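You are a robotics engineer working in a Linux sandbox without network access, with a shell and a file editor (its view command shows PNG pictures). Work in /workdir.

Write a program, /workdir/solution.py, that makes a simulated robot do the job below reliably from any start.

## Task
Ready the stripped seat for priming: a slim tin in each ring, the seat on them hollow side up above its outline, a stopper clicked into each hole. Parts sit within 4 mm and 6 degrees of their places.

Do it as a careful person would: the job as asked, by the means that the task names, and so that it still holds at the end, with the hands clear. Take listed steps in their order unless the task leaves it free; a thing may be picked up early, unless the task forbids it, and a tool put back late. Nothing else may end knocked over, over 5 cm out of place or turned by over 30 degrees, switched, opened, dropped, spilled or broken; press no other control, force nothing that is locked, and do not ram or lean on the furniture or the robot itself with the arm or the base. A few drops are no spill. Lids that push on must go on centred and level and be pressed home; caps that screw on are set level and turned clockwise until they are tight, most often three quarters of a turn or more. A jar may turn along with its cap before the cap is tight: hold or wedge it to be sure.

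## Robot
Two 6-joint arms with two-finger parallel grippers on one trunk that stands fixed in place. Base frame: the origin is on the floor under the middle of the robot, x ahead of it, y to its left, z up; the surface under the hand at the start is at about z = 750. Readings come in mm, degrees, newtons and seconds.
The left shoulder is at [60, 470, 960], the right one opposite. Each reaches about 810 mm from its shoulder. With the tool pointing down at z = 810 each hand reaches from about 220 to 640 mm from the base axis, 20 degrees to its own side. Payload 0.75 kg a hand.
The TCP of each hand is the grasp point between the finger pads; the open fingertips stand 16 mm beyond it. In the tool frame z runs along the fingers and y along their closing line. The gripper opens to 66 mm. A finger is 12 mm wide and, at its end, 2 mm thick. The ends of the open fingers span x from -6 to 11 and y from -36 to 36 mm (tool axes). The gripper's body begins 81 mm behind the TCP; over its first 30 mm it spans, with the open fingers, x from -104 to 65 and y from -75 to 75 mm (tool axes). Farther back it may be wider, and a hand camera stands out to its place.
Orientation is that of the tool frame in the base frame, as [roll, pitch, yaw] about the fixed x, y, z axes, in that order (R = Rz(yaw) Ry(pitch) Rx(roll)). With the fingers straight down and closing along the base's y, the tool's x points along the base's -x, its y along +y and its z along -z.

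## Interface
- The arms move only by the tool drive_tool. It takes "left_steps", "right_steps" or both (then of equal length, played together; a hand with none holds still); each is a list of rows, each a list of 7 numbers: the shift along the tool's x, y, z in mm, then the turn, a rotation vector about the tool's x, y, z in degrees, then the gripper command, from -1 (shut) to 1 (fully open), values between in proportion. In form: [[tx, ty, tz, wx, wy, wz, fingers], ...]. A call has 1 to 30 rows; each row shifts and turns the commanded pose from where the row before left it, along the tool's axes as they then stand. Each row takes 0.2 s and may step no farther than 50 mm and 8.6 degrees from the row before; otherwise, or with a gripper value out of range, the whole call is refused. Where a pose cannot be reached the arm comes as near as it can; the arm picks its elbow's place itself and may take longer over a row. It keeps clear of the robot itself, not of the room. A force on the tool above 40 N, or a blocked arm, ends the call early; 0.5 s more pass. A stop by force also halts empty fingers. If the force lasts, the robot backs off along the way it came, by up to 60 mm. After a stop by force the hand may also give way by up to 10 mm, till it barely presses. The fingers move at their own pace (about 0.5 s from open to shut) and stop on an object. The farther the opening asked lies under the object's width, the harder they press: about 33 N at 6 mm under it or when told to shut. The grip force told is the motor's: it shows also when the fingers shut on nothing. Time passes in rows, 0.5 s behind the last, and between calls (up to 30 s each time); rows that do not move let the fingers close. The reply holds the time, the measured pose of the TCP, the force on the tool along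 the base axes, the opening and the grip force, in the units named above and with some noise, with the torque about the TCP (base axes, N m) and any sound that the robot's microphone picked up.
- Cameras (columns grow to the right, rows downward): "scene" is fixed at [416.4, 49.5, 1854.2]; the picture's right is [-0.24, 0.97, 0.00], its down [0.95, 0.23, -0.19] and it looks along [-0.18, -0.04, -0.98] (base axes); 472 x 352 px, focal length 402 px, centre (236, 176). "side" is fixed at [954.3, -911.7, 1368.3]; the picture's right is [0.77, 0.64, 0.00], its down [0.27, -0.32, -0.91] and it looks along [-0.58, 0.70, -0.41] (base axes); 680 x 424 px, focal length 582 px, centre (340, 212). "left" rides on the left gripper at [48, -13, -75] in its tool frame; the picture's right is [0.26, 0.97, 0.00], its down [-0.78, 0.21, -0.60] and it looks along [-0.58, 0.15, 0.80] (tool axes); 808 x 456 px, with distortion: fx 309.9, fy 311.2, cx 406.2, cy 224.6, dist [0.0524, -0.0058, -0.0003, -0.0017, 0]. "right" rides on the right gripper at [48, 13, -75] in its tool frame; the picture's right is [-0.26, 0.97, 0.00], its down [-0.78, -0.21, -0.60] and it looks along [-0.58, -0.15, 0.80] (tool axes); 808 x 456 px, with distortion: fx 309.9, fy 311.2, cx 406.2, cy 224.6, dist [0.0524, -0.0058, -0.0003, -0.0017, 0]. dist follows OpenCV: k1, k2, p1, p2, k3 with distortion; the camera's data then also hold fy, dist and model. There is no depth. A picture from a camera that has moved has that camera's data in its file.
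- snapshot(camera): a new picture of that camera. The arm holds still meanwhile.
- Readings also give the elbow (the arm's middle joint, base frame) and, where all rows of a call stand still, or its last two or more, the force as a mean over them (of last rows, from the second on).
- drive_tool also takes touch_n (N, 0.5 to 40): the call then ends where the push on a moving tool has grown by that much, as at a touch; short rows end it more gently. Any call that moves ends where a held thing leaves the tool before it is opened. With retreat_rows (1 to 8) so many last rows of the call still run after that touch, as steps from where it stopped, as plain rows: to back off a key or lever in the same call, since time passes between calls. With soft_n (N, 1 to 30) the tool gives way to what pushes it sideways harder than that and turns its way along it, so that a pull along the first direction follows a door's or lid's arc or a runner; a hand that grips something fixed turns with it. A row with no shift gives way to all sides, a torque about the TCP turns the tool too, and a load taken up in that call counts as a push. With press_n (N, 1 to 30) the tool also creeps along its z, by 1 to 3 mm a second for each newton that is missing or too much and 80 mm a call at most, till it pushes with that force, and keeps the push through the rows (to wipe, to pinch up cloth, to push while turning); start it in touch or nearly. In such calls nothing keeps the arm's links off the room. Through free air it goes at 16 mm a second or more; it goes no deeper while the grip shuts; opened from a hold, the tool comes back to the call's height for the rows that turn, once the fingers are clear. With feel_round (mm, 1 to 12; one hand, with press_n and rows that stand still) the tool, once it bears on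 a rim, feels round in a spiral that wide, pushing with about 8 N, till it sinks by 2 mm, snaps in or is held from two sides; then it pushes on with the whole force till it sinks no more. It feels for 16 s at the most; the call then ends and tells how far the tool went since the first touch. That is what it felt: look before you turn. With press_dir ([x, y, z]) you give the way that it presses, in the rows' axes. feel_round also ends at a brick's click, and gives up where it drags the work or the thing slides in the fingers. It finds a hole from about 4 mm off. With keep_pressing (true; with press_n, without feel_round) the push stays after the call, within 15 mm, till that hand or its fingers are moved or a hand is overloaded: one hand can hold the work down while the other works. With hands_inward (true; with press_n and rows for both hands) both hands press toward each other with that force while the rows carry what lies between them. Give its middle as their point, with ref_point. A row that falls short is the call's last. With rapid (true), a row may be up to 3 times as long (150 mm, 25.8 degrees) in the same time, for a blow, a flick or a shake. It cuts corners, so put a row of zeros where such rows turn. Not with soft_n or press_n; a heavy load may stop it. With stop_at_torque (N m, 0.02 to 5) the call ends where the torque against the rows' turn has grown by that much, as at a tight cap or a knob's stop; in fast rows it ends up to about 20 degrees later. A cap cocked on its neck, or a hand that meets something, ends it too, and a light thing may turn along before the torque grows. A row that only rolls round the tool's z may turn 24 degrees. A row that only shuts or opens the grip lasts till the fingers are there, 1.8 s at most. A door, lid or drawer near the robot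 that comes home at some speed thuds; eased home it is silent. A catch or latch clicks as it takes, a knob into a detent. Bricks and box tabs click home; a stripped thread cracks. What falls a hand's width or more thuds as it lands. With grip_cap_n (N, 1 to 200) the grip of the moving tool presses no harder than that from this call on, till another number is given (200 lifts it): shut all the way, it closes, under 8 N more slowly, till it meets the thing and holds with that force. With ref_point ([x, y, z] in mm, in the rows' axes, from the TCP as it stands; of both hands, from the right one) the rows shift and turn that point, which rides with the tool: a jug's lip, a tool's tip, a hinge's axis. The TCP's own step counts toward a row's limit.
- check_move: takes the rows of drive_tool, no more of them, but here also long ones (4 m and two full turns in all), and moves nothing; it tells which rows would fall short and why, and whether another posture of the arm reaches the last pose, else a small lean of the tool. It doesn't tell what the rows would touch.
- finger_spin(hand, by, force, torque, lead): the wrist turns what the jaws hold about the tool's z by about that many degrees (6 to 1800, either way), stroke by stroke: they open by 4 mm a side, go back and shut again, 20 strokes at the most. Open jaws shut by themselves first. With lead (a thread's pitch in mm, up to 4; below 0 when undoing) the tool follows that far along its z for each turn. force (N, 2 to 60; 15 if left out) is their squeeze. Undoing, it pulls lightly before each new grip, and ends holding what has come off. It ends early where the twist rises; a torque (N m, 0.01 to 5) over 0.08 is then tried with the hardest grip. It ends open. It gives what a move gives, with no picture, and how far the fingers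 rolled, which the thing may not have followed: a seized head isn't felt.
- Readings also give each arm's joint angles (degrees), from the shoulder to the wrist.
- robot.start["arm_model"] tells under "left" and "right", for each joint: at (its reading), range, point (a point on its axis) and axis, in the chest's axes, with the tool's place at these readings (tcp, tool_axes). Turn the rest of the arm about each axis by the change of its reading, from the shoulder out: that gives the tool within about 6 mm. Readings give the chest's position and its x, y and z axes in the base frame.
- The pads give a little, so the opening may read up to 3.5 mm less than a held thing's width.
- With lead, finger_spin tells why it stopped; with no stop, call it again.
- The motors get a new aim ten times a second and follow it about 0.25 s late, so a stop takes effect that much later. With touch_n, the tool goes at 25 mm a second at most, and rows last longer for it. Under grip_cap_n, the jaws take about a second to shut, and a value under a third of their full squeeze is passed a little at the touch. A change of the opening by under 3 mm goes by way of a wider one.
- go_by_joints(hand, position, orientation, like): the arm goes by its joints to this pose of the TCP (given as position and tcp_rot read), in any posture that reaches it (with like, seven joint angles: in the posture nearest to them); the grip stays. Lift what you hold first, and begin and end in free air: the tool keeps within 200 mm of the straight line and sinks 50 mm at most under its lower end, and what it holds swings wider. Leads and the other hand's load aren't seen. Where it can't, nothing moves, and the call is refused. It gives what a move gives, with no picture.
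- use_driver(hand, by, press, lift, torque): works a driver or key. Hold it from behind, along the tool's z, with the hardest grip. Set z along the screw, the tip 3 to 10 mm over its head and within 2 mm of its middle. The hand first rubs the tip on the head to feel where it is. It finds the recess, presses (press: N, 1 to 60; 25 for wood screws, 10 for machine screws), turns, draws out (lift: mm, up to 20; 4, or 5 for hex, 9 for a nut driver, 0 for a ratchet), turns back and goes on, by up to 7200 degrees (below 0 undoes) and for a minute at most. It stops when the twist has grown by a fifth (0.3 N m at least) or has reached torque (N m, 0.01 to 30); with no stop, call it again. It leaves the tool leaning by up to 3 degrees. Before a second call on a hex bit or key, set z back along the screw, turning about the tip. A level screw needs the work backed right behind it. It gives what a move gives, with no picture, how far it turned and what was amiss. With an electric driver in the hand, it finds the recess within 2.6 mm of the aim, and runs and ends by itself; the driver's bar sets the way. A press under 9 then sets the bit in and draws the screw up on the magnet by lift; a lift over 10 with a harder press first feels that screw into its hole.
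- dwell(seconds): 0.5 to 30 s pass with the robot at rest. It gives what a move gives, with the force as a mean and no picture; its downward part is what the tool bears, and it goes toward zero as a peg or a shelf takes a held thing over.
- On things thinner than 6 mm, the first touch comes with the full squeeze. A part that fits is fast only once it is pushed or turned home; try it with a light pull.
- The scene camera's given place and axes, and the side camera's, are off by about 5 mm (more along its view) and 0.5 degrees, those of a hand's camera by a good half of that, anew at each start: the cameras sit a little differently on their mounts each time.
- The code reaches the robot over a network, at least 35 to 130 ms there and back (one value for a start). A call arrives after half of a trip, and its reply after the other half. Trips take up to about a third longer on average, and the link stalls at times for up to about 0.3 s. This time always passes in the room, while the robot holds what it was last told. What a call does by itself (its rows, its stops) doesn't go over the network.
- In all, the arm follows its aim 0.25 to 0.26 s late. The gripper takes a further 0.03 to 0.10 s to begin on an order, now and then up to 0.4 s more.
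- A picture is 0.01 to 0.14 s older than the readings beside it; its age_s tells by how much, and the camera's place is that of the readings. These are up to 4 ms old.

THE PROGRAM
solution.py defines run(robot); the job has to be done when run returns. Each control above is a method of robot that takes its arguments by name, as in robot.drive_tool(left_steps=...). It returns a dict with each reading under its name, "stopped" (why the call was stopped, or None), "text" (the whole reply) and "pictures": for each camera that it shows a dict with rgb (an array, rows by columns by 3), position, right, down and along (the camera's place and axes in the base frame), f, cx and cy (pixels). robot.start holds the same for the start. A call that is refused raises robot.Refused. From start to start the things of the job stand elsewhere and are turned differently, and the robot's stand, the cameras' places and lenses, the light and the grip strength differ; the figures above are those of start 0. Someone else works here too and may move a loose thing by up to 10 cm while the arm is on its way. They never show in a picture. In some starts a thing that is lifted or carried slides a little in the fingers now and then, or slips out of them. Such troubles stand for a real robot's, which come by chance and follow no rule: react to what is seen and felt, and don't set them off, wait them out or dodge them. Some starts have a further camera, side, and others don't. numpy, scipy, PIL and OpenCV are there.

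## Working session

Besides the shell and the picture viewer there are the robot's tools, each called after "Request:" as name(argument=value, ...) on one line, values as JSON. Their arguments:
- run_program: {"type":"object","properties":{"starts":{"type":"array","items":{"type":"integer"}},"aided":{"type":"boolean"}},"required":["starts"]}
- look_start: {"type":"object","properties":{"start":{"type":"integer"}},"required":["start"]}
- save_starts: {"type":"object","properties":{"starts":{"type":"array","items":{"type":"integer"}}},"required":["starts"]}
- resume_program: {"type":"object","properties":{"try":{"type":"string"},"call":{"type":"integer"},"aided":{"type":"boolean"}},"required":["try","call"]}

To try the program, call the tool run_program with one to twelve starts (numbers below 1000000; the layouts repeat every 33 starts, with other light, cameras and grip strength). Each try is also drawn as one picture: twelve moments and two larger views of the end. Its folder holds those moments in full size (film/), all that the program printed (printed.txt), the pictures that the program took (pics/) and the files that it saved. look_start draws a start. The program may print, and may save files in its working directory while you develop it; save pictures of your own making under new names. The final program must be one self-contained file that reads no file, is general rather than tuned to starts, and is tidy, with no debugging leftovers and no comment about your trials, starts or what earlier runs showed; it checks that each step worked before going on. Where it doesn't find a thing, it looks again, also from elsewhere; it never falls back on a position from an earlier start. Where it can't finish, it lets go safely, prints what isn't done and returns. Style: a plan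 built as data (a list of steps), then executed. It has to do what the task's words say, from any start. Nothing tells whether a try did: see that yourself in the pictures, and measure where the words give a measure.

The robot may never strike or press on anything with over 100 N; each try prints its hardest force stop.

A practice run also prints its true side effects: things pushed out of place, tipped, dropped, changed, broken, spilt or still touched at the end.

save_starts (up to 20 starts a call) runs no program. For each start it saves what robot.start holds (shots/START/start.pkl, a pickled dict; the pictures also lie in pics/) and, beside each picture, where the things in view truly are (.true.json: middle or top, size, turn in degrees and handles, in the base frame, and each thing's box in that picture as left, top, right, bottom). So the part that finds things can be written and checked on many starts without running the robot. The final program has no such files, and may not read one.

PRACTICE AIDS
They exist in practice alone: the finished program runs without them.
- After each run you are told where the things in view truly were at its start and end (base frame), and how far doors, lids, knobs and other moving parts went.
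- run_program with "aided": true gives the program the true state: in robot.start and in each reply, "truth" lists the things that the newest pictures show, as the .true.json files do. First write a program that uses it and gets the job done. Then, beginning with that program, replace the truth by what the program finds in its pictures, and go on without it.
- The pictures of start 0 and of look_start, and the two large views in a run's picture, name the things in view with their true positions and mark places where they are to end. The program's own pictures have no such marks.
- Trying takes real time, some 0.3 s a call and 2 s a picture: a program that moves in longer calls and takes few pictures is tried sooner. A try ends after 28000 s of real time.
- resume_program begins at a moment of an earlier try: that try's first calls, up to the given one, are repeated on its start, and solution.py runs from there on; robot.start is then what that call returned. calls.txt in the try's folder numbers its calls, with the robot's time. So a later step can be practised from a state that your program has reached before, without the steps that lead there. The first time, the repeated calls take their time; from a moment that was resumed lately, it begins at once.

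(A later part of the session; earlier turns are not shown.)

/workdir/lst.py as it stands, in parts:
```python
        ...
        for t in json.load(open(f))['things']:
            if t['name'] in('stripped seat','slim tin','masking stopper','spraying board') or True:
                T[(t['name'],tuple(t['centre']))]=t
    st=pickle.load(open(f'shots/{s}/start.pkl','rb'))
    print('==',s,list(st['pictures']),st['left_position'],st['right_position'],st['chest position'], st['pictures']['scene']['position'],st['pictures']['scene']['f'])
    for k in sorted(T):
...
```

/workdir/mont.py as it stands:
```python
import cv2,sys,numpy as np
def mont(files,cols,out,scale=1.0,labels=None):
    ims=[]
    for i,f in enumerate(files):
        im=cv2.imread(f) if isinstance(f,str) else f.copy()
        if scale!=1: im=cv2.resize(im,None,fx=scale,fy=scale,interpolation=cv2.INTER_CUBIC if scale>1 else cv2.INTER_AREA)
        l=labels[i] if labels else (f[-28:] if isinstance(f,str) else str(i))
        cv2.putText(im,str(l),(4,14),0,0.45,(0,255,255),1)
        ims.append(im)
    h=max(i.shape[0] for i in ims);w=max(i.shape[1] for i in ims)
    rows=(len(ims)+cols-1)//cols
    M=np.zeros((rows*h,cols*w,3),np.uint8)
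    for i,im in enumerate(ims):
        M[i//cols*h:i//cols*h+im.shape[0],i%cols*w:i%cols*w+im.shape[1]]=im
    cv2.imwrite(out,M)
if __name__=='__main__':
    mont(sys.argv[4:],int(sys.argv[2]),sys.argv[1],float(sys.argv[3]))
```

View /workdir/v/a.png

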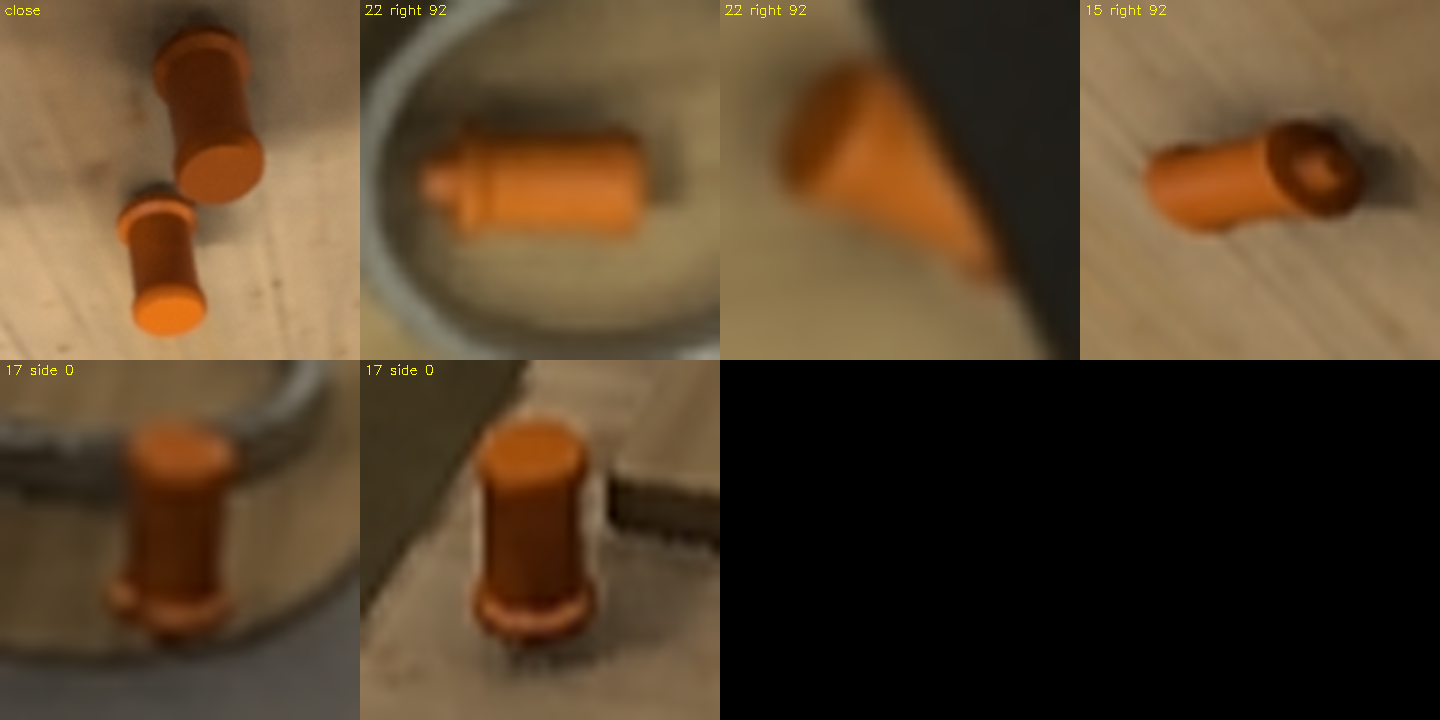

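```bash
cd /workdir; cat > util.py <<'E'
import numpy as np, cv2, json, glob, pickle
def truth(s):
    T={}
    for f in glob.glob(f'shots/{s}/pics/*.true.json'):
        for t in json.load(open(f))['things']: T[(t['name'],tuple(t['centre']))]=t
    return list(T.values())
def start(s): return pickle.load(open(f'shots/{s}/start.pkl','rb'))
def proj(c,P):
    R=np.array([c['right'],c['down'],c['along']],float)
    q=(np.asarray(P,float)-np.array(c['position']))@R.T
    x=q[...,0]/q[...,2];y=q[...,1]/q[...,2]
    if 'dist' in c:
        k1,k2,p1,p2,k3=c['dist'];r=x*x+y*y;g=1+k1*r+k2*r*r+k3*r**3
        x,y=x*g+2*p1*x*y+p2*(r+2*x*x),y*g+p1*(r+2*y*y)+2*p2*x*y
    return np.stack([c['f']*x+c['cx'],c.get('fy',c['f'])*y+c['cy']],-1)
E
python3 - <<'E'
from util import *
acc=[];acs=[]
for s in range(33):
    st=start(s);c=st['pictures']['scene'];T=truth(s)
    b=[t for t in T if t['name']=='spraying board'][0]['centre']
    v,u=np.mgrid[-200:200:.5,-480:480:.5]
    P=np.stack([b[0]+v,b[1]+u,0*u+759],-1);m=(proj(c,P)-.5).astype(np.float32)
    acc.append(cv2.remap(c['rgb'],m[...,0],m[...,1],cv2.INTER_CUBIC))
    if s<8: print({k:(np.round(v,4) if k!='rgb' else v.shape) for k,v in st['pictures']['left'].items() if k in('f','fy','cx','cy','dist','rgb')})
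M=np.median(np.array(acc),0).astype(np.uint8)[...,::-1].copy()
for u in range(-450,451,50):
    cv2.line(M,(int((u+480)*2),0),(int((u+480)*2),12),(0,255,255)); cv2.putText(M,str(u),(int((u+480)*2)-12,26),0,.45,(0,255,255))
for v in range(-150,151,50):
    cv2.line(M,(0,int((v+200)*2)),(12,int((v+200)*2)),(0,255,255)); cv2.putText(M,str(v),(14,int((v+200)*2)+4),0,.45,(0,255,255))
cv2.imwrite('v/a.png',M)
E
```

```text
{'f': np.float64(309.9), 'cx': np.float64(406.2), 'cy': np.float64(224.6), 'fy': np.float64(311.2), 'dist': array([ 0.0524, -0.0058, -0.0003, -0.0017,  0.    ]), 'rgb': (456, 808, 3)}
{'f': np.float64(309.9), 'cx': np.float64(406.2), 'cy': np.float64(224.6), 'fy': np.float64(311.2), 'dist': array([ 0.0524, -0.0058, -0.0003, -0.0017,  0.    ]), 'rgb': (456, 808, 3)}
{'f': np.float64(309.9), 'cx': np.float64(406.2), 'cy': np.float64(224.6), 'fy': np.float64(311.2), 'dist': array([ 0.0524, -0.0058, -0.0003, -0.0017,  0.    ]), 'rgb': (456, 808, 3)}
{'f': np.float64(309.9), 'cx': np.float64(406.2), 'cy': np.float64(224.6), 'fy': np.float64(311.2), 'dist': array([ 0.0524, -0.0058, -0.0003, -0.0017,  0.    ]), 'rgb': (456, 808, 3)}
{'f': np.float64(309.9), 'cx': np.float64(406.2), 'cy': np.float64(224.6), 'fy': np.float64(311.2), 'dist': array([ 0.0524, -0.0058, -0.0003, -0.0017,  0.    ]), 'rgb': (456, 808, 3)}
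{'f': np.float64(309.9), 'cx': np.float64(406.2), 'cy': np.float64(224.6), 'fy': np.float64(311.2), 'dist': array([ 0.0524, -0.0058, -0.0003, -0.0017,  0.    ]), 'rgb': (456, 808, 3)}
{'f': np.float64(309.9), 'cx': np.float64(406.2), 'cy': np.float64(224.6), 'fy': np.float64(311.2), 'dist': array([ 0.0524, -0.0058, -0.0003, -0.0017,  0.    ]), 'rgb': (456, 808, 3)}
{'f': np.float64(309.9), 'cx': np.float64(406.2), 'cy': np.float64(224.6), 'fy': np.float64(311.2), 'dist': array([ 0.0524, -0.0058, -0.0003, -0.0017,  0.    ]), 'rgb': (456, 808, 3)}
```

View /workdir/v/a.png

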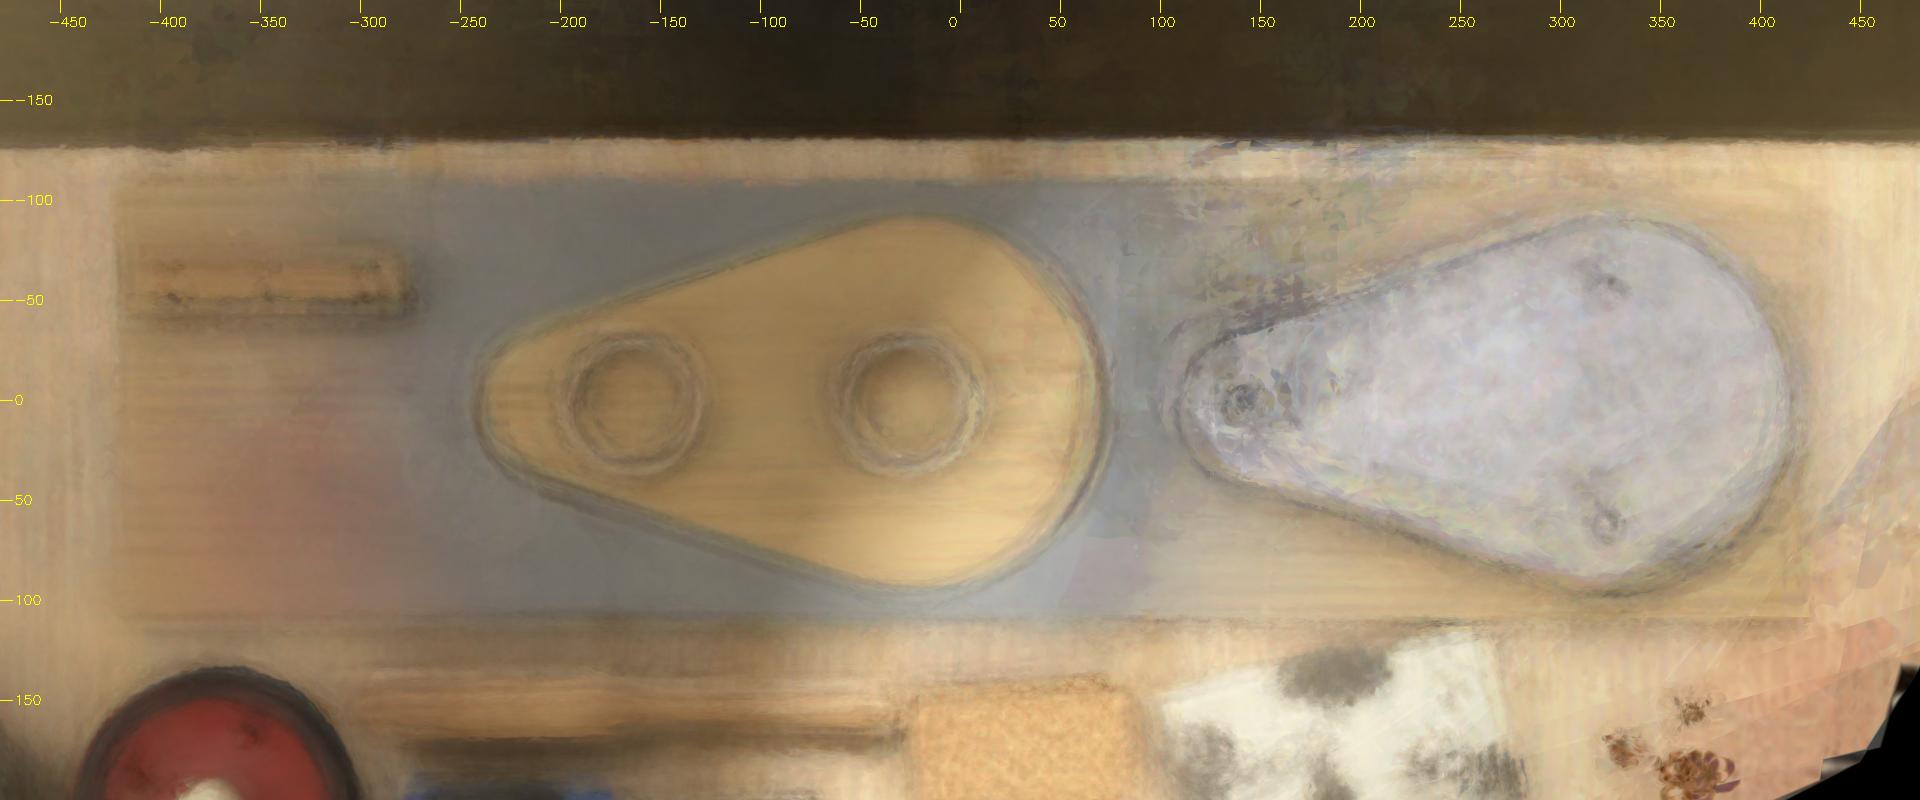

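```bash
cd /workdir; cat > probe_head.py <<'E'
import numpy as np, pickle, time, cv2
from scipy.spatial.transform import Rotation as Rot
LOG=[]
def pose(r,h):
    return np.array(r[h+'_position'],float), Rot.from_euler('xyz',r[h+'_tcp_rot'],degrees=True).as_matrix()
def down(yaw=0,pitch=0,roll=0):
    return Rot.from_euler('z',yaw,degrees=True).as_matrix()@np.diag([-1.,1,-1])@Rot.from_euler('yx',[pitch,roll],degrees=True).as_matrix()
class Bot:
    def __init__(s,robot):
        s.robot=robot; s.r=robot.start; s.cmd={h:pose(s.r,h) for h in('left','right')}; s.g={'left':1,'right':1}; s.verbose=True
        LOG.append(('start',None,{k:v for k,v in s.r.items() if k!='pictures'},None))
    def rec(s,tag,r,h):
        s.r=r; p,R=pose(r,h)
        e=Rot.from_matrix(R@s.cmd[h][1].T).as_rotvec(degrees=True)
        if s.verbose: print(tag,h[0],'t',r['clock'],'p',p,'err',np.round(p-s.cmd[h][0],1),np.round(e,1),'F',r[h+'_wrist_force'],'w',r[h+'_width'],r['stopped'] or '')
        LOG.append((tag,h,{k:v for k,v in r.items() if k!='pictures'},s.cmd[h]))
    def move(s,h,p=None,R=None,g=None,step=35,hold=0,tag='move',**kw):
        p0,R0=s.cmd[h]; p=p0 if p is None else np.array(p,float); R=R0 if R is None else R
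        if g is not None: s.g[h]=g
        rv=Rot.from_matrix(R0.T@R).as_rotvec(degrees=True)
        n=int(max(1,np.ceil(np.linalg.norm(p-p0)/step),np.ceil(np.linalg.norm(rv)/8)))
        rows=[];Rk=R0
        for i in range(n):
            rows.append([*(Rk.T@((p-p0)/n)),*(rv/n),s.g[h]]); Rk=Rk@Rot.from_rotvec(rv/n,degrees=True).as_matrix()
        rows+=[[0]*6+[s.g[h]]]*hold
        for i in range(0,len(rows),30):
            r=s.robot.drive_tool(**{h+'_steps':[[float(x) for x in w] for w in rows[i:i+30]]},**kw)
            if r['stopped']: break
        s.cmd[h]=(p,R); s.rec(tag,r,h); return r
    def snap(s,h,tag=''):
        r=s.robot.snapshot(camera=h); c=dict(r['pictures'][h]); c['rgb']=cv2.imencode('.png',c['rgb'])[1]
        LOG.append(('snap',h,{**{k:v for k,v in s.r.items() if k!='pictures'},'truth':r.get('truth'),'tag':tag},c)); return r
def save(): pickle.dump(LOG,open('log.pkl','wb'))
E
cat probe_head.py > solution.py; cat >> solution.py <<'E'
def run(robot):
    b=Bot(robot); b.verbose=False
    T=robot.start['truth']
    T=T['things'] if isinstance(T,dict) else T
    bx,by,_=[t for t in T if t['name']=='spraying board'][0]['centre']
    rng=np.random.default_rng(int(bx+by))
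    t0=time.time()
    for h,o,sg in(('left','right',1),('right','left',-1)):
        b.move(o,[350,-sg*480,1050],down())
        for i in range(26):
            yaw=rng.uniform(-50,50) if i<20 else sg*(-60-(i-20)*12); pitch=rng.uniform(-10,35) if i<20 else rng.uniform(-10,20); roll=rng.uniform(-12,12)
            z=rng.uniform(905,1000); R=down(yaw,pitch,roll)
            aim=np.array([bx+rng.uniform(-30,30),by-90+rng.uniform(-80,80),759])
            d=R@np.array([-0.15,0,1]); p=aim-d*(z-759)/-d[2]
            p[0]=min(p[0],bx+70)
            b.move(h,p,R,hold=1); b.snap(h)
        b.move(h,[bx-20,by-90,1000],down())
        if h=='left': b.move('left',[bx-20,by+260,950],down(0,15))
        for g in(1,.5,0,-.5,-.8,-1):
            b.move(h,g=g,hold=4); b.snap(h,'fingers')
        b.move(h,g=1,hold=3)
        if h=='left':
            for i in range(8):
                R=down(rng.uniform(-60,60),rng.uniform(-10,35),rng.uniform(-12,12));z=rng.uniform(830,950)
                aim=np.array([bx+rng.uniform(-30,30),by+260+rng.uniform(-60,60),759])
                d=R@np.array([-0.15,0,1]); p=aim-d*(z-759)/-d[2]; p[0]=min(p[0],bx+70)
                b.move(h,p,R,hold=1); b.snap(h,'seat')
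            b.move(h,[bx-20,by+260,1000],down())
    b.snap('scene')
    print('real',time.time()-t0,b.r['clock'])
    save()
E
```

```text
(no output)
```

Request:
run_program(starts=[3,21,27], aided=true)

```text
start 3: the program ran to its end; ended at 150 s after 153 calls; force stops 0; side effects: none; picture: runs/006_start3/film.png
truly, at the start (base frame, mm): stripped seat middle [422.0, 327.0, 767.0], turned -90.0 degrees; slim tin middle [468.0, -134.0, 805.0], turned -117.0 degrees; slim tin middle [416.0, -329.0, 805.0], turned -136.0 degrees; masking stopper middle [347.0, -382.0, 763.0], turned 57.0 degrees; masking stopper middle [304.0, -64.0, 763.0], turned -131.0 degrees; masking stopper middle [483.0, -197.0, 772.0], turned 118.0 degrees; spraying board middle [422.0, 70.0, 759.0], turned -90.0 degrees; wire brush middle [572.0, -95.0, 770.0], turned -90.0 degrees; sanding block middle [595.0, 100.0, 765.0], turned -86.0 degrees; cordless drill gear slider middle [730.0, 42.0, 988.0], slid to 0.0 (shut 0.0, open 14.0); cordless drill wire brush middle [730.0, -113.0, 952.0], turned to 0.0 degrees (shut 0.0, open 360.0); cotton rag middle [626.0, 267.0, 756.0], its own corners [[670.0, 307.0, 753.0], [721.0, 207.0, 753.0], [568.0, 169.0, 753.0], [535.0, 333.0, 753.0]], 94% lying open
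truly, at the end (base frame, mm): stripped seat middle [422.0, 327.0, 767.0], turned -90.0 degrees; slim tin middle [468.0, -134.0, 805.0], turned -117.0 degrees; slim tin middle [416.0, -329.0, 805.0], turned -136.0 degrees; masking stopper middle [347.0, -382.0, 763.0], turned 57.0 degrees; masking stopper middle [304.0, -64.0, 763.0], turned -131.0 degrees; masking stopper middle [483.0, -197.0, 772.0], turned 118.0 degrees; spraying board middle [422.0, 70.0, 759.0], turned -90.0 degrees; wire brush middle [572.0, -95.0, 770.0], turned -90.0 degrees; flat screwdriver middle [625.0, -100.0, 765.0], turned 92.0 degrees; sanding block middle [595.0, 100.0, 765.0], turned -86.0 degrees; hub cap middle [625.0, -300.0, 782.0], turned -70.0 degrees
truly, parts that move: cordless drill gear slider slides from 0 (shut) to 14 (open) mm: 0 at the start, 0 to 0 on the way, 0 at the end; cordless drill wire brush turns from 0 (shut) to 360 (open) degrees: 0 at the start, 0 to 0 on the way, 0 at the end; cordless drill reversing slider slides from 0 (shut) to 6 (open) mm: 0 at the start, 0 to 0 on the way, 0 at the end; cordless drill trigger slides from 0 (shut) to 9 (open) mm: -0 at the start, -0 to -0 on the way, -0 at the end
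real 214.69732761383057 149.6

start 21: the program ran to its end; ended at 150 s after 153 calls; force stops 0; side effects: none; picture: runs/006_start21/film.png
truly, at the start (base frame, mm): stripped seat middle [522.0, 278.0, 767.0], turned -90.0 degrees; slim tin middle [421.0, -355.0, 805.0], turned 8.0 degrees; slim tin middle [560.0, -327.0, 805.0], turned 93.0 degrees; masking stopper middle [450.0, -235.0, 772.0], turned 76.0 degrees; masking stopper middle [507.0, -3.0, 772.0], turned 34.0 degrees; masking stopper middle [588.0, -426.0, 763.0], turned 61.0 degrees; spraying board middle [522.0, 20.0, 759.0], turned -90.0 degrees
truly, at the end (base frame, mm): stripped seat middle [522.0, 278.0, 767.0], turned -90.0 degrees; slim tin middle [421.0, -355.0, 805.0], turned 8.0 degrees; slim tin middle [560.0, -327.0, 805.0], turned 93.0 degrees; masking stopper middle [450.0, -235.0, 772.0], turned 76.0 degrees; masking stopper middle [507.0, -3.0, 772.0], turned 34.0 degrees; masking stopper middle [588.0, -426.0, 763.0], turned 61.0 degrees; wire brush middle [672.0, -145.0, 770.0], turned -90.0 degrees; spraying board middle [522.0, 20.0, 759.0], turned -90.0 degrees; flat screwdriver middle [725.0, -150.0, 765.0], turned 92.0 degrees; cordless drill wire brush middle [830.0, -163.0, 952.0], turned to 0.0 degrees (shut 0.0, open 360.0); hub cap middle [725.0, -350.0, 782.0], turned -70.0 degrees; tricycle wheel middle [725.0, -350.0, 765.0], turned -70.0 degrees; sanding block middle [695.0, 50.0, 765.0], turned -86.0 degrees; cordless drill gear slider middle [830.0, -8.0, 988.0], slid to 0.0 (shut 0.0, open 14.0); cordless drill trigger middle [830.0, -23.0, 904.0], slid to -0.0 (shut 0.0, open 9.0); cordless drill middle [830.0, -18.0, 896.0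], turned -90.0 degrees
truly, parts that move: cordless drill gear slider slides from 0 (shut) to 14 (open) mm: 0 at the start, 0 to 0 on the way, 0 at the end; cordless drill reversing slider slides from 0 (shut) to 6 (open) mm: 0 at the start, 0 to 0 on the way, 0 at the end; cordless drill wire brush turns from 0 (shut) to 360 (open) degrees: 0 at the start, 0 to 0 on the way, 0 at the end; cordless drill trigger slides from 0 (shut) to 9 (open) mm: -0 at the start, -0 to -0 on the way, -0 at the end
real 211.16698598861694 149.5

start 27: the program ran to its end; ended at 156 s after 153 calls; force stops 0; side effects: none; picture: runs/006_start27/film.png
truly, at the start (base frame, mm): stripped seat middle [422.0, 278.0, 767.0], turned -90.0 degrees; slim tin middle [419.0, -74.0, 805.0], turned -66.0 degrees; slim tin middle [444.0, -475.0, 796.0], turned -125.0 degrees; masking stopper middle [319.0, -181.0, 772.0], turned 21.0 degrees; masking stopper middle [362.0, -191.0, 772.0], turned 93.0 degrees; masking stopper middle [339.0, -117.0, 772.0], turned 108.0 degrees; spraying board middle [422.0, 20.0, 759.0], turned -90.0 degrees; wire brush middle [572.0, -145.0, 770.0], turned -90.0 degrees; hub cap middle [625.0, -350.0, 782.0], turned -70.0 degrees; flat screwdriver middle [625.0, -150.0, 765.0], turned 92.0 degrees; tricycle wheel middle [625.0, -350.0, 765.0], turned -70.0 degrees; cordless drill wire brush middle [730.0, -163.0, 952.0], turned to 0.0 degrees (shut 0.0, open 360.0); sanding block middle [595.0, 50.0, 765.0], turned -86.0 degrees; cordless drill gear slider middle [730.0, -8.0, 988.0], slid to 0.0 (shut 0.0, open 14.0); lid middle [760.0, -335.0, 869.0], turned -85.0 degrees; cotton rag middle [626.0, 217.0, 756.0], its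 own corners [[670.0, 257.0, 753.0], [721.0, 157.0, 753.0], [568.0, 119.0, 753.0], [535.0, 283.0, 753.0]], 94% lying open
truly, at the end (base frame, mm): stripped seat middle [422.0, 278.0, 767.0], turned -90.0 degrees; slim tin middle [419.0, -74.0, 805.0], turned -66.0 degrees; slim tin middle [444.0, -475.0, 796.0], turned -125.0 degrees; masking stopper middle [319.0, -181.0, 772.0], turned 21.0 degrees; masking stopper middle [362.0, -191.0, 772.0], turned 93.0 degrees; masking stopper middle [339.0, -117.0, 772.0], turned 108.0 degrees; spraying board middle [422.0, 20.0, 759.0], turned -90.0 degrees; sanding block middle [595.0, 50.0, 765.0], turned -86.0 degrees; wire brush middle [572.0, -145.0, 770.0], turned -90.0 degrees; flat screwdriver middle [625.0, -150.0, 765.0], turned 92.0 degrees
truly, parts that move: cordless drill wire brush turns from 0 (shut) to 360 (open) degrees: 0 at the start, 0 to 0 on the way, 0 at the end; cordless drill gear slider slides from 0 (shut) to 14 (open) mm: 0 at the start, 0 to 0 on the way, 0 at the end; cordless drill reversing slider slides from 0 (shut) to 6 (open) mm: 0 at the start, 0 to 0 on the way, 0 at the end; cordless drill trigger slides from 0 (shut) to 9 (open) mm: -0 at the start, -0 to -0 on the way, -0 at the end
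real 217.75439476966858 156.4
```

```bash
ls /workdir/runs
```

```text
003_start5
004_start0
005_start0
006_start21
006_start27
006_start3
```

```bash
cd /workdir; cat >> util.py <<'E'
def load(run):
    L=pickle.load(open(f'runs/{run}/log.pkl','rb'));out=[]
    for tag,h,r,c in L:
        if tag=='snap':
            c=dict(c);c['rgb']=cv2.imdecode(c['rgb'],1);out.append((h,r,c))
    return out
E
python3 - <<'E'
from util import *
from mont import mont
ims=[]
for run in('006_start3','006_start21','006_start27'):
    D=load(run)
    for i in (3,23,44): ims.append(D[i][2]['rgb'][...,::-1])
mont(ims,3,'v/a.png',0.75)
E
```

```text
(no output)
```

View /workdir/v/a.png

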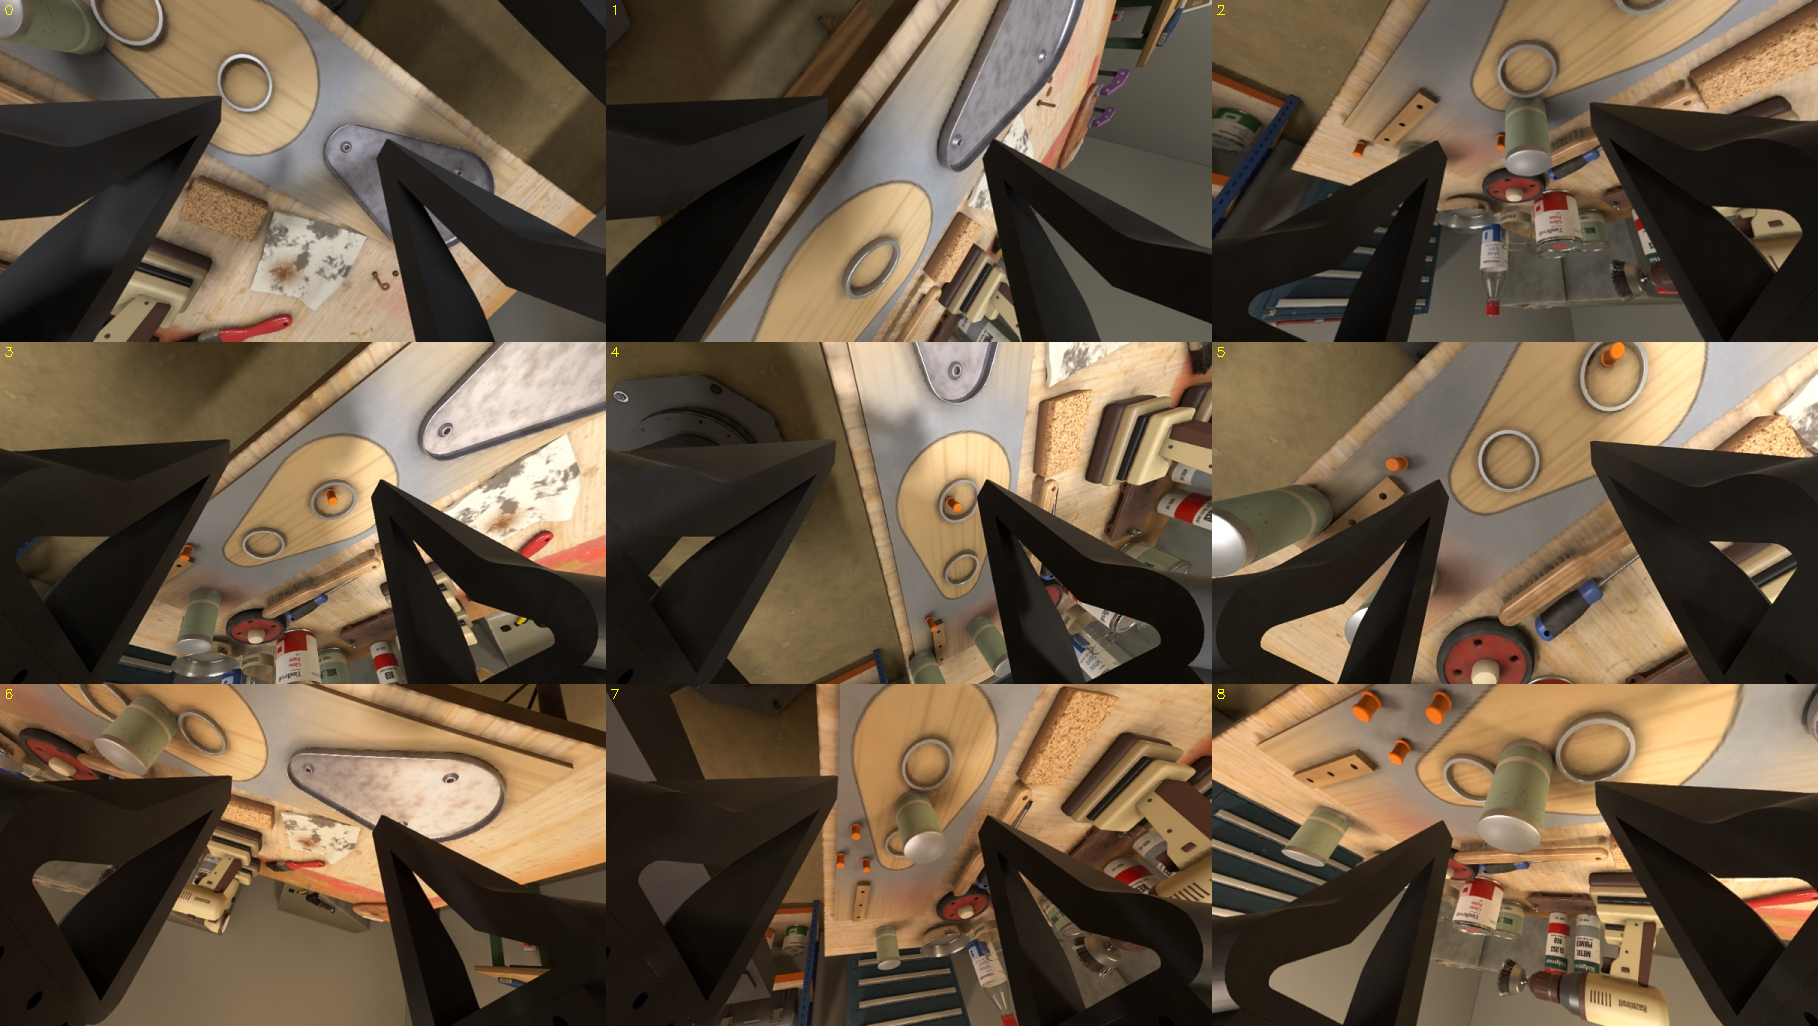

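```bash
cd /workdir; python3 - <<'E'
from util import *
from mont import mont
ims=[]
def add(im,x,y,w=200,h=130):
    c=im[y:y+h,x:x+w]; c=cv2.resize(c,(600,390),interpolation=cv2.INTER_CUBIC)
    f=c.astype(np.float32)+8; ch=np.log(f[...,2]/f[...,0]); ims.append(c); ims.append(cv2.cvtColor(np.clip(ch*200+60,0,255).astype(np.uint8),cv2.COLOR_GRAY2BGR))
add(load('006_start3')[3][2]['rgb'][...,::-1],260,50)
add(load('006_start27')[44][2]['rgb'][...,::-1],440,20)
add(cv2.imread('runs/005_start0/pics/029_right.png'),600,70)
add(cv2.imread('runs/005_start0/pics/037_left.png'),270,70,220,143)
add(cv2.imread('runs/005_start0/pics/042_left.png'),430,110,240,156)
add(cv2.imread('runs/005_start0/pics/044_left.png'),270,10,200,130)
mont(ims,4,'v/a.png',0.8)
E
```

```text
(no output)
```

View /workdir/v/a.png

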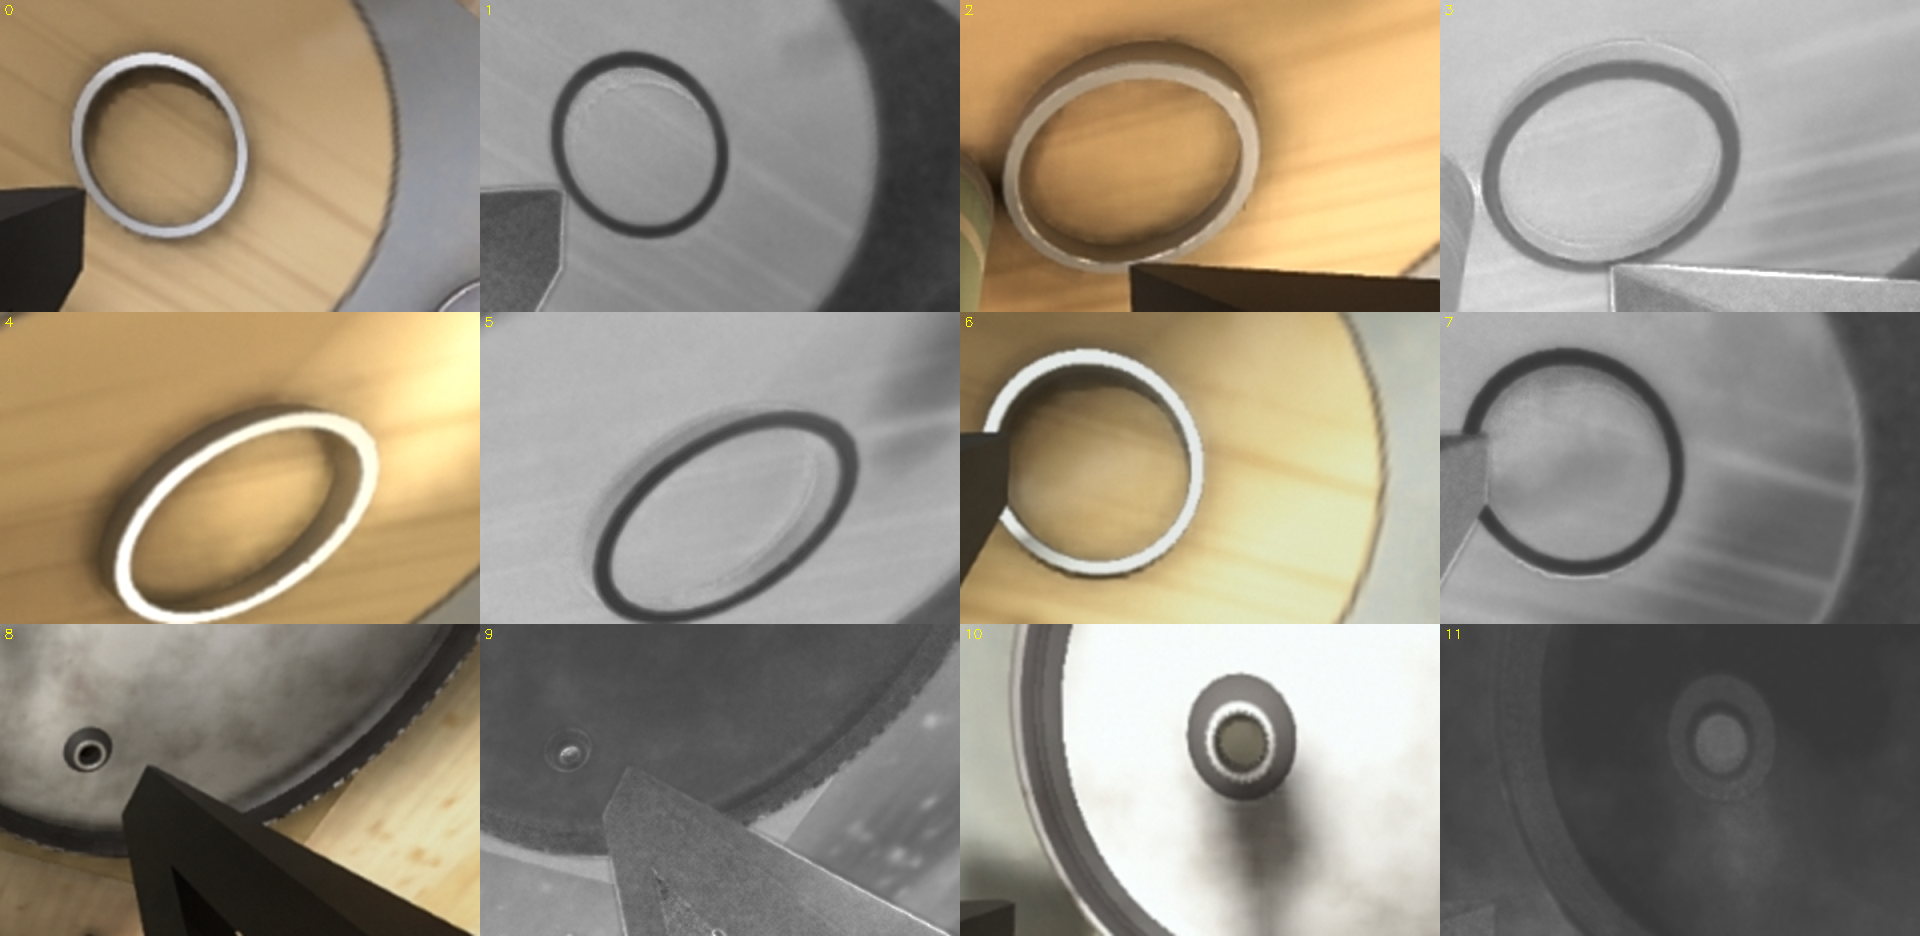

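```bash
cd /workdir
cat > fit0.py <<'E'
import numpy as np, cv2
from scipy.spatial.transform import Rotation as Rot
from scipy.interpolate import CubicSpline
def pose(r,h): return np.array(r[h+'_position'],float), Rot.from_euler('xyz',r[h+'_tcp_rot'],degrees=True).as_matrix()
def rv(w): return Rot.from_rotvec(w).as_matrix()
class View:
    def __init__(s,c):
        s.c=c; s.rgb=c['rgb']; R=np.array([c['right'],c['down'],c['along']],float).T
        u,_,vt=np.linalg.svd(R); s.R=u@vt; s.p=np.array(c['position'],float)
        f=cv2.GaussianBlur(s.rgb.astype(np.float32),(0,0),0.7)+8
        s.L=np.log(f.mean(2)); s.C=np.log(f[...,0]/f[...,2])
    def px(s,q):
        c=s.c; z=np.maximum(q[...,2],1e-3); x=q[...,0]/z;y=q[...,1]/z
        if 'dist' in c:
            k1,k2,p1,p2,k3=c['dist'];r=np.minimum(x*x+y*y,4);g=1+k1*r+k2*r*r
            x,y=x*g+2*p1*x*y+p2*(r+2*x*x),y*g+p1*(r+2*y*y)+2*p2*x*y
        return np.stack([c['f']*x+c['cx']+OFF,c.get('fy',c['f'])*y+c['cy']+OFF],-1)
    def proj(s,P,p=None,R=None):
        return s.px((P-(s.p if p is None else p))@(s.R if R is None else R))
OFF=-0.5
def samp(im,uv): 
    uv=uv.astype(np.float32); return cv2.remap(im,uv[...,0],uv[...,1],cv2.INTER_LINEAR,borderMode=cv2.BORDER_REPLICATE)
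def respond(v,uv,n,w,kind,W,step=0.5):
    t=np.arange(-W,W+1e-6,step); out=np.zeros((len(uv),len(t)),np.float32)
    for k in set(kind):
        m=kind==k; im=v.L if k[0]=='L' else v.C
        at=lambda o: samp(im,uv[m][:,None]+n[m][:,None]*(t[None]+o[:,None])[...,None])
        h=np.maximum(w[m]/2,1.0); one=np.ones_like(h)
        if k[1]=='b':
            a=at(-h-1)-at(-h+1); b=at(h+1)-at(h-1); r=np.where(np.minimum(a,b)>0,a+b,np.minimum(a,b))
            r=np.minimum(r,6*np.minimum(a,b))
        else:
            r=(at(one)-at(-one)); r=r if k[1]=='+' else -r if k[1]=='-' else np.abs(r)
        out[m]=r
    return t,out
def frame(v,P,T,N,p,R):
    uv=v.proj(P,p,R); tt=v.proj(P+T*.5,p,R)-uv; tt/=np.linalg.norm(tt,axis=1,keepdims=True)+1e-9
    n=np.c_[-tt[:,1],tt[:,0]]; sc=((v.proj(P+N*.5,p,R)-uv)*n).sum(1)*2
    n*=np.sign(sc)[:,None]; H,W=v.L.shape
    ok=(((P-p)@R)[:,2]>20)&(uv[:,0]>4)&(uv[:,0]<W-5)&(uv[:,1]>4)&(uv[:,1]<H-5)
    return uv,n,np.abs(sc),ok
def peaks(t,r):
    i=np.clip(np.argmax(r,1),1,len(t)-2);j=np.arange(len(r));a,b,c=r[j,i-1],r[j,i],r[j,i+1]
    den=a-2*b+c; d=np.where(den<-1e-6,0.5*(a-c)/np.minimum(den,-1e-6),0)
    return t[i]+np.clip(d,-1,1)*(t[1]-t[0]),np.where((b>=a)&(b>=c),b,0)
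E
cat > ba_board.py <<'E'
from util import *
from fit0 import *
import sys
from scipy.optimize import least_squares
from scipy.sparse import lil_matrix
K=25; ang=np.linspace(0,np.pi,K)
# support points of the outline, polar about y=-83, angle from +y (rear)
def init_r():
    t=np.linspace(0,2*np.pi,400); pts=np.r_[np.c_[94*np.sin(t),-19+91*np.cos(t)],np.c_[38*np.sin(t),-201+38*np.cos(t)]]
    from scipy.spatial import ConvexHull
    h=pts[ConvexHull(pts).vertices]; h=np.r_[h,h[:1]]; d=np.r_[0,np.cumsum(np.linalg.norm(np.diff(h,axis=0),axis=1))]; s=np.linspace(0,d[-1],4000)
    q=np.c_[np.interp(s,d,h[:,0]),np.interp(s,d,h[:,1])]; q=q[q[:,0]>=0]; a=np.arctan2(q[:,0]*1.6,q[:,1]+83); o=np.argsort(a)
    return np.interp(ang,a[o],np.hypot(q[o,0]*1.6,q[o,1]+83))
def model(m):
    r=m[:K]; y1,y2,rr,rh,kx,ky,ks,kh,e1,e2,x1,x2=m[K:]
    cs=CubicSpline(ang,r,bc_type='clamped'); a=np.linspace(-np.pi,np.pi,200,endpoint=False)
    f=lambda a:np.c_[cs(np.abs((a+np.pi)%(2*np.pi)-np.pi))*np.sin(a)/1.6,cs(np.abs((a+np.pi)%(2*np.pi)-np.pi))*np.cos(a)-83,0*a]
    P=[f(a)];T=f(a+.001)-f(a-.001);T/=np.linalg.norm(T,axis=1,keepdims=True);Ts=[T];kind=['Lb']*200;w=[2.]*200;grp=[0]*200
    def circ(x,y,z,r,n,k,ww,g):
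        a=np.linspace(0,2*np.pi,n,endpoint=False);P.append(np.c_[x+r*np.sin(a),y+r*np.cos(a),z+0*a]);Ts.append(np.c_[np.cos(a),-np.sin(a),0*a]);kind.extend([k]*n);w.extend([ww]*n);grp.extend([g]*n)
    circ(x1,y1,rh,rr,48,'Cb',4.,1);circ(x2,y2,rh,rr,48,'Cb',4.,1)
    for i in(-1,0,1): circ(kx,ky+i*ks,kh,4.2,8,'L+',0,2)
    y=np.linspace(-240,40,40)
    for x,sg in((e1,-1),(e2,1)):
        P.append(np.c_[x+0*y,y,0*y]);Ts.append(np.tile([0,-sg,0.],(40,1)));kind+=['C+']*40;w+=[0]*40;grp+=[3]*40
    P=np.vstack(P);T=np.vstack(Ts);return P,T,np.c_[-T[:,1],T[:,0],0*T[:,0]],np.array(kind),np.array(w),np.array(grp)
TH={'Lb':.06,'Cb':.15,'L+':.2,'C+':.08}
def measure(v,M,p,R,W):
    P,T,N,kind,w,g=M;uv,n,sc,ok=frame(v,P,T,N,p,R)
    ok&=(samp(v.L,(uv+n*6)[None])[0]>np.log(55))&((samp(v.L,(uv-n*6)[None])[0]>np.log(55))|(g==2))
    t,r=respond(v,uv,n,w*sc,kind,W);d,s=peaks(t,r);ok&=s>np.array([TH[k] for k in kind])
    return np.nonzero(ok)[0],(uv+n*d[:,None])[ok],n[ok]
def coarse(v,M,tcp):
    P,T,N,kind,w,g=M;uv,n,sc,ok=frame(v,P,T,N,v.p,v.R);ok&=g!=2
    t,r=respond(v,uv[ok],n[ok],(w*sc)[ok],kind[ok],60,1.0);r=np.clip(r/np.array([TH[k] for k in kind[ok]])[:,None]/3,0,1);r=cv2.dilate(r,np.ones((1,3)));r=cv2.GaussianBlur(r,(7,1),1.5)
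    J=[]
    for k in range(6):
        d=np.zeros(6);d[k]=1e-3 if k<3 else .1;Q=rv(d[:3]);J.append(((v.proj(P[ok],tcp+Q@(v.p-tcp)+d[3:],Q@v.R)-uv[ok])*n[ok]).sum(1)/d[k])
    J=np.array(J);rng=np.random.default_rng(0);sig=np.array([.05]*3+[4]*3);X=rng.normal(size=(8000,6))*sig
    for it in range(8):
        S=r[np.arange(len(r))[None],np.clip(np.rint(X@J+60).astype(int),0,120)].sum(1)-((X/sig)**2).sum(1)*.5
        B=X[np.argsort(-S)[:60]];X=np.r_[B,np.repeat(B,40,0)+rng.normal(size=(2400,6))*sig*.25*.75**it]
    d=B[0];Q=rv(d[:3]);return tcp+Q@(v.p-tcp)+d[3:],Q@v.R
def refine(v,M,p,R,Ws=(8,6,4,3,2.5)):
    for W in Ws:
        i,q,n=measure(v,M,p,R,W)
        if len(i)<20:return p,R,0,9
        f=lambda d:((v.proj(M[0][i],p+d[3:],rv(d[:3]/100)@R)-q)*n).sum(1)
        s=least_squares(f,np.zeros(6),loss='cauchy',f_scale=W/5);p=p+s.x[3:];R=rv(s.x[:3]/100)@R
    e=f(s.x*0);return p,R,int((abs(s.fun)<1).sum()),np.median(abs(s.fun))
if __name__=='__main__':
    m=np.r_[init_r(),-163,-25,32,10,-60,-345,50,10,-110,110,0,0];M=model(m);V=[]
    for run in('006_start3','006_start21','006_start27'):
        b=np.array([t for t in truth(int(run[9:])) if t['name']=='spraying board'][0]['centre'])
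        for h,r,c in load(run):
            if r['tag'] or h=='scene':continue
            v=View(c);v.p=v.p-b;v.tcp,v.Rt=pose(r,h);v.tcp=v.tcp-b;v.h=h;v.run=run;v.r=r
            p,R=coarse(v,M,v.tcp);v.fp,v.fR,v.n,v.e=refine(v,M,p,R);V.append(v)
    for rnd in range(3):
        G=[v for v in V if v.n>110 and v.e<(.7,.45,.4)[rnd]];print('good',len(G),len(V),np.median([v.e for v in G]),np.median([v.n for v in G]))
        obs=[measure(v,M,v.fp,v.fR,3) for v in G];nm=len(m)
        def f(x):
            P=model(x[:nm])[0];o=[]
            for k,(v,(i,q,n)) in enumerate(zip(G,obs)):
                d=x[nm+6*k:nm+6*k+6];o.append(((v.proj(P[i],v.fp+d[3:],rv(d[:3]/100)@v.fR)-q)*n).sum(1))
            return np.concatenate(o+[[10*(x[K+9]-x[K+8]-220),10*(x[0]-x[K-1])]])
        S=lil_matrix((sum(len(o[0]) for o in obs)+2,nm+6*len(G)),dtype=int);S[:,:nm]=1;a=0
        for k,o in enumerate(obs):S[a:a+len(o[0]),nm+6*k:nm+6*k+6]=1;a+=len(o[0])
        s=least_squares(f,np.r_[m,np.zeros(6*len(G))],jac_sparsity=S,loss='soft_l1',f_scale=.4,max_nfev=15,x_scale='jac');m=s.x[:nm];M=model(m)
        print(np.round(m,2))
        for v in V:
            if v.n>110 and v.e<.5:v.fp,v.fR,v.n,v.e=refine(v,M,v.fp,v.fR,(5,3,2.5))
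            else:
                p,R=coarse(v,M,v.tcp);v.fp,v.fR,v.n,v.e=refine(v,M,p,R)
    pickle.dump((m,[{k:getattr(v,k) for k in('p','R','fp','fR','n','e','tcp','Rt','h','run','r')} for v in V]),open('ba_board.pkl','wb'))
E
time python3 ba_board.py
```

```text
Traceback (most recent call last):
  File "/workdir/ba_board.py", line 58, in <module>
    p,R=coarse(v,M,v.tcp);v.fp,v.fR,v.n,v.e=refine(v,M,p,R);V.append(v)
        ~~~~~~^^^^^^^^^^^
  File "/workdir/ba_board.py", line 35, in coarse
    t,r=respond(v,uv[ok],n[ok],(w*sc)[ok],kind[ok],60,1.0);r=np.clip(r/np.array([TH[k] for k in kind[ok]])[:,None]/3,0,1);r=cv2.dilate(r,np.ones((1,3)));r=cv2.GaussianBlur(r,(7,1),1.5)
                                                                                                                            ~~~~~~~~~~^^^^^^^^^^^^^^^^^^
cv2.error: OpenCV(4.12.0) /io/opencv/modules/imgproc/src/morph.dispatch.cpp:1037: error: (-215:Assertion failed) !src.empty() in function 'dilate'


real	0m1.850s
user	0m2.859s
sys	0m0.155s
```

```bash
cd /workdir; sed -i 's/;ok&=g!=2$/;ok\&=g!=2\n    if ok.sum()<20:return v.p,v.R/' ba_board.py; time python3 ba_board.py
```

```text
good 122 156 0.41553101772226075 156.5
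[ 1.5653e+02  1.5652e+02  1.5814e+02  1.6015e+02  1.6318e+02  1.6639e+02
  1.6972e+02  1.7102e+02  1.6989e+02  1.6407e+02  1.5248e+02  1.3833e+02
  1.2777e+02  1.2063e+02  1.1608e+02  1.1391e+02  1.1356e+02  1.1524e+02
  1.1905e+02  1.2516e+02  1.3488e+02  1.4596e+02  1.5155e+02  1.5388e+02
  1.5440e+02 -1.6070e+02 -2.3640e+01  3.1780e+01  8.1200e+00 -5.9780e+01
 -3.4287e+02  4.8700e+01  1.0290e+01 -1.1057e+02  1.0945e+02  2.6000e-01
  2.0000e-01]
good 144 156 0.16467933204826127 222.5
[ 1.5524e+02  1.5521e+02  1.5688e+02  1.5892e+02  1.6203e+02  1.6532e+02
  1.6879e+02  1.7040e+02  1.6958e+02  1.6409e+02  1.5328e+02  1.3926e+02
  1.2859e+02  1.2145e+02  1.1690e+02  1.1455e+02  1.1422e+02  1.1597e+02
  1.1973e+02  1.2594e+02  1.3547e+02  1.4634e+02  1.5229e+02  1.5459e+02
  1.5525e+02 -1.6158e+02 -2.4780e+01  3.1790e+01  8.0000e+00 -5.8940e+01
 -3.4321e+02  4.8290e+01  9.9700e+00 -1.1054e+02  1.0955e+02  1.4000e-01
  1.5000e-01]
good 144 156 0.15374908757396796 224.0
[ 1.6263e+02  1.6257e+02  1.6437e+02  1.6649e+02  1.6972e+02  1.7313e+02
  1.7685e+02  1.7849e+02  1.7753e+02  1.7210e+02  1.6047e+02  1.4592e+02
  1.3470e+02  1.2716e+02  1.2241e+02  1.2004e+02  1.1975e+02  1.2145e+02
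  1.2545e+02  1.3192e+02  1.4197e+02  1.5326e+02  1.5955e+02  1.6196e+02
  1.6263e+02 -1.6533e+02 -2.2010e+01  3.3300e+01  8.3900e+00 -6.1220e+01
 -3.5530e+02  5.0580e+01  1.0510e+01 -1.1582e+02  1.1478e+02  1.4000e-01
  1.6000e-01]
real	0m43.944s
user	1m12.715s
sys	0m0.782s
```

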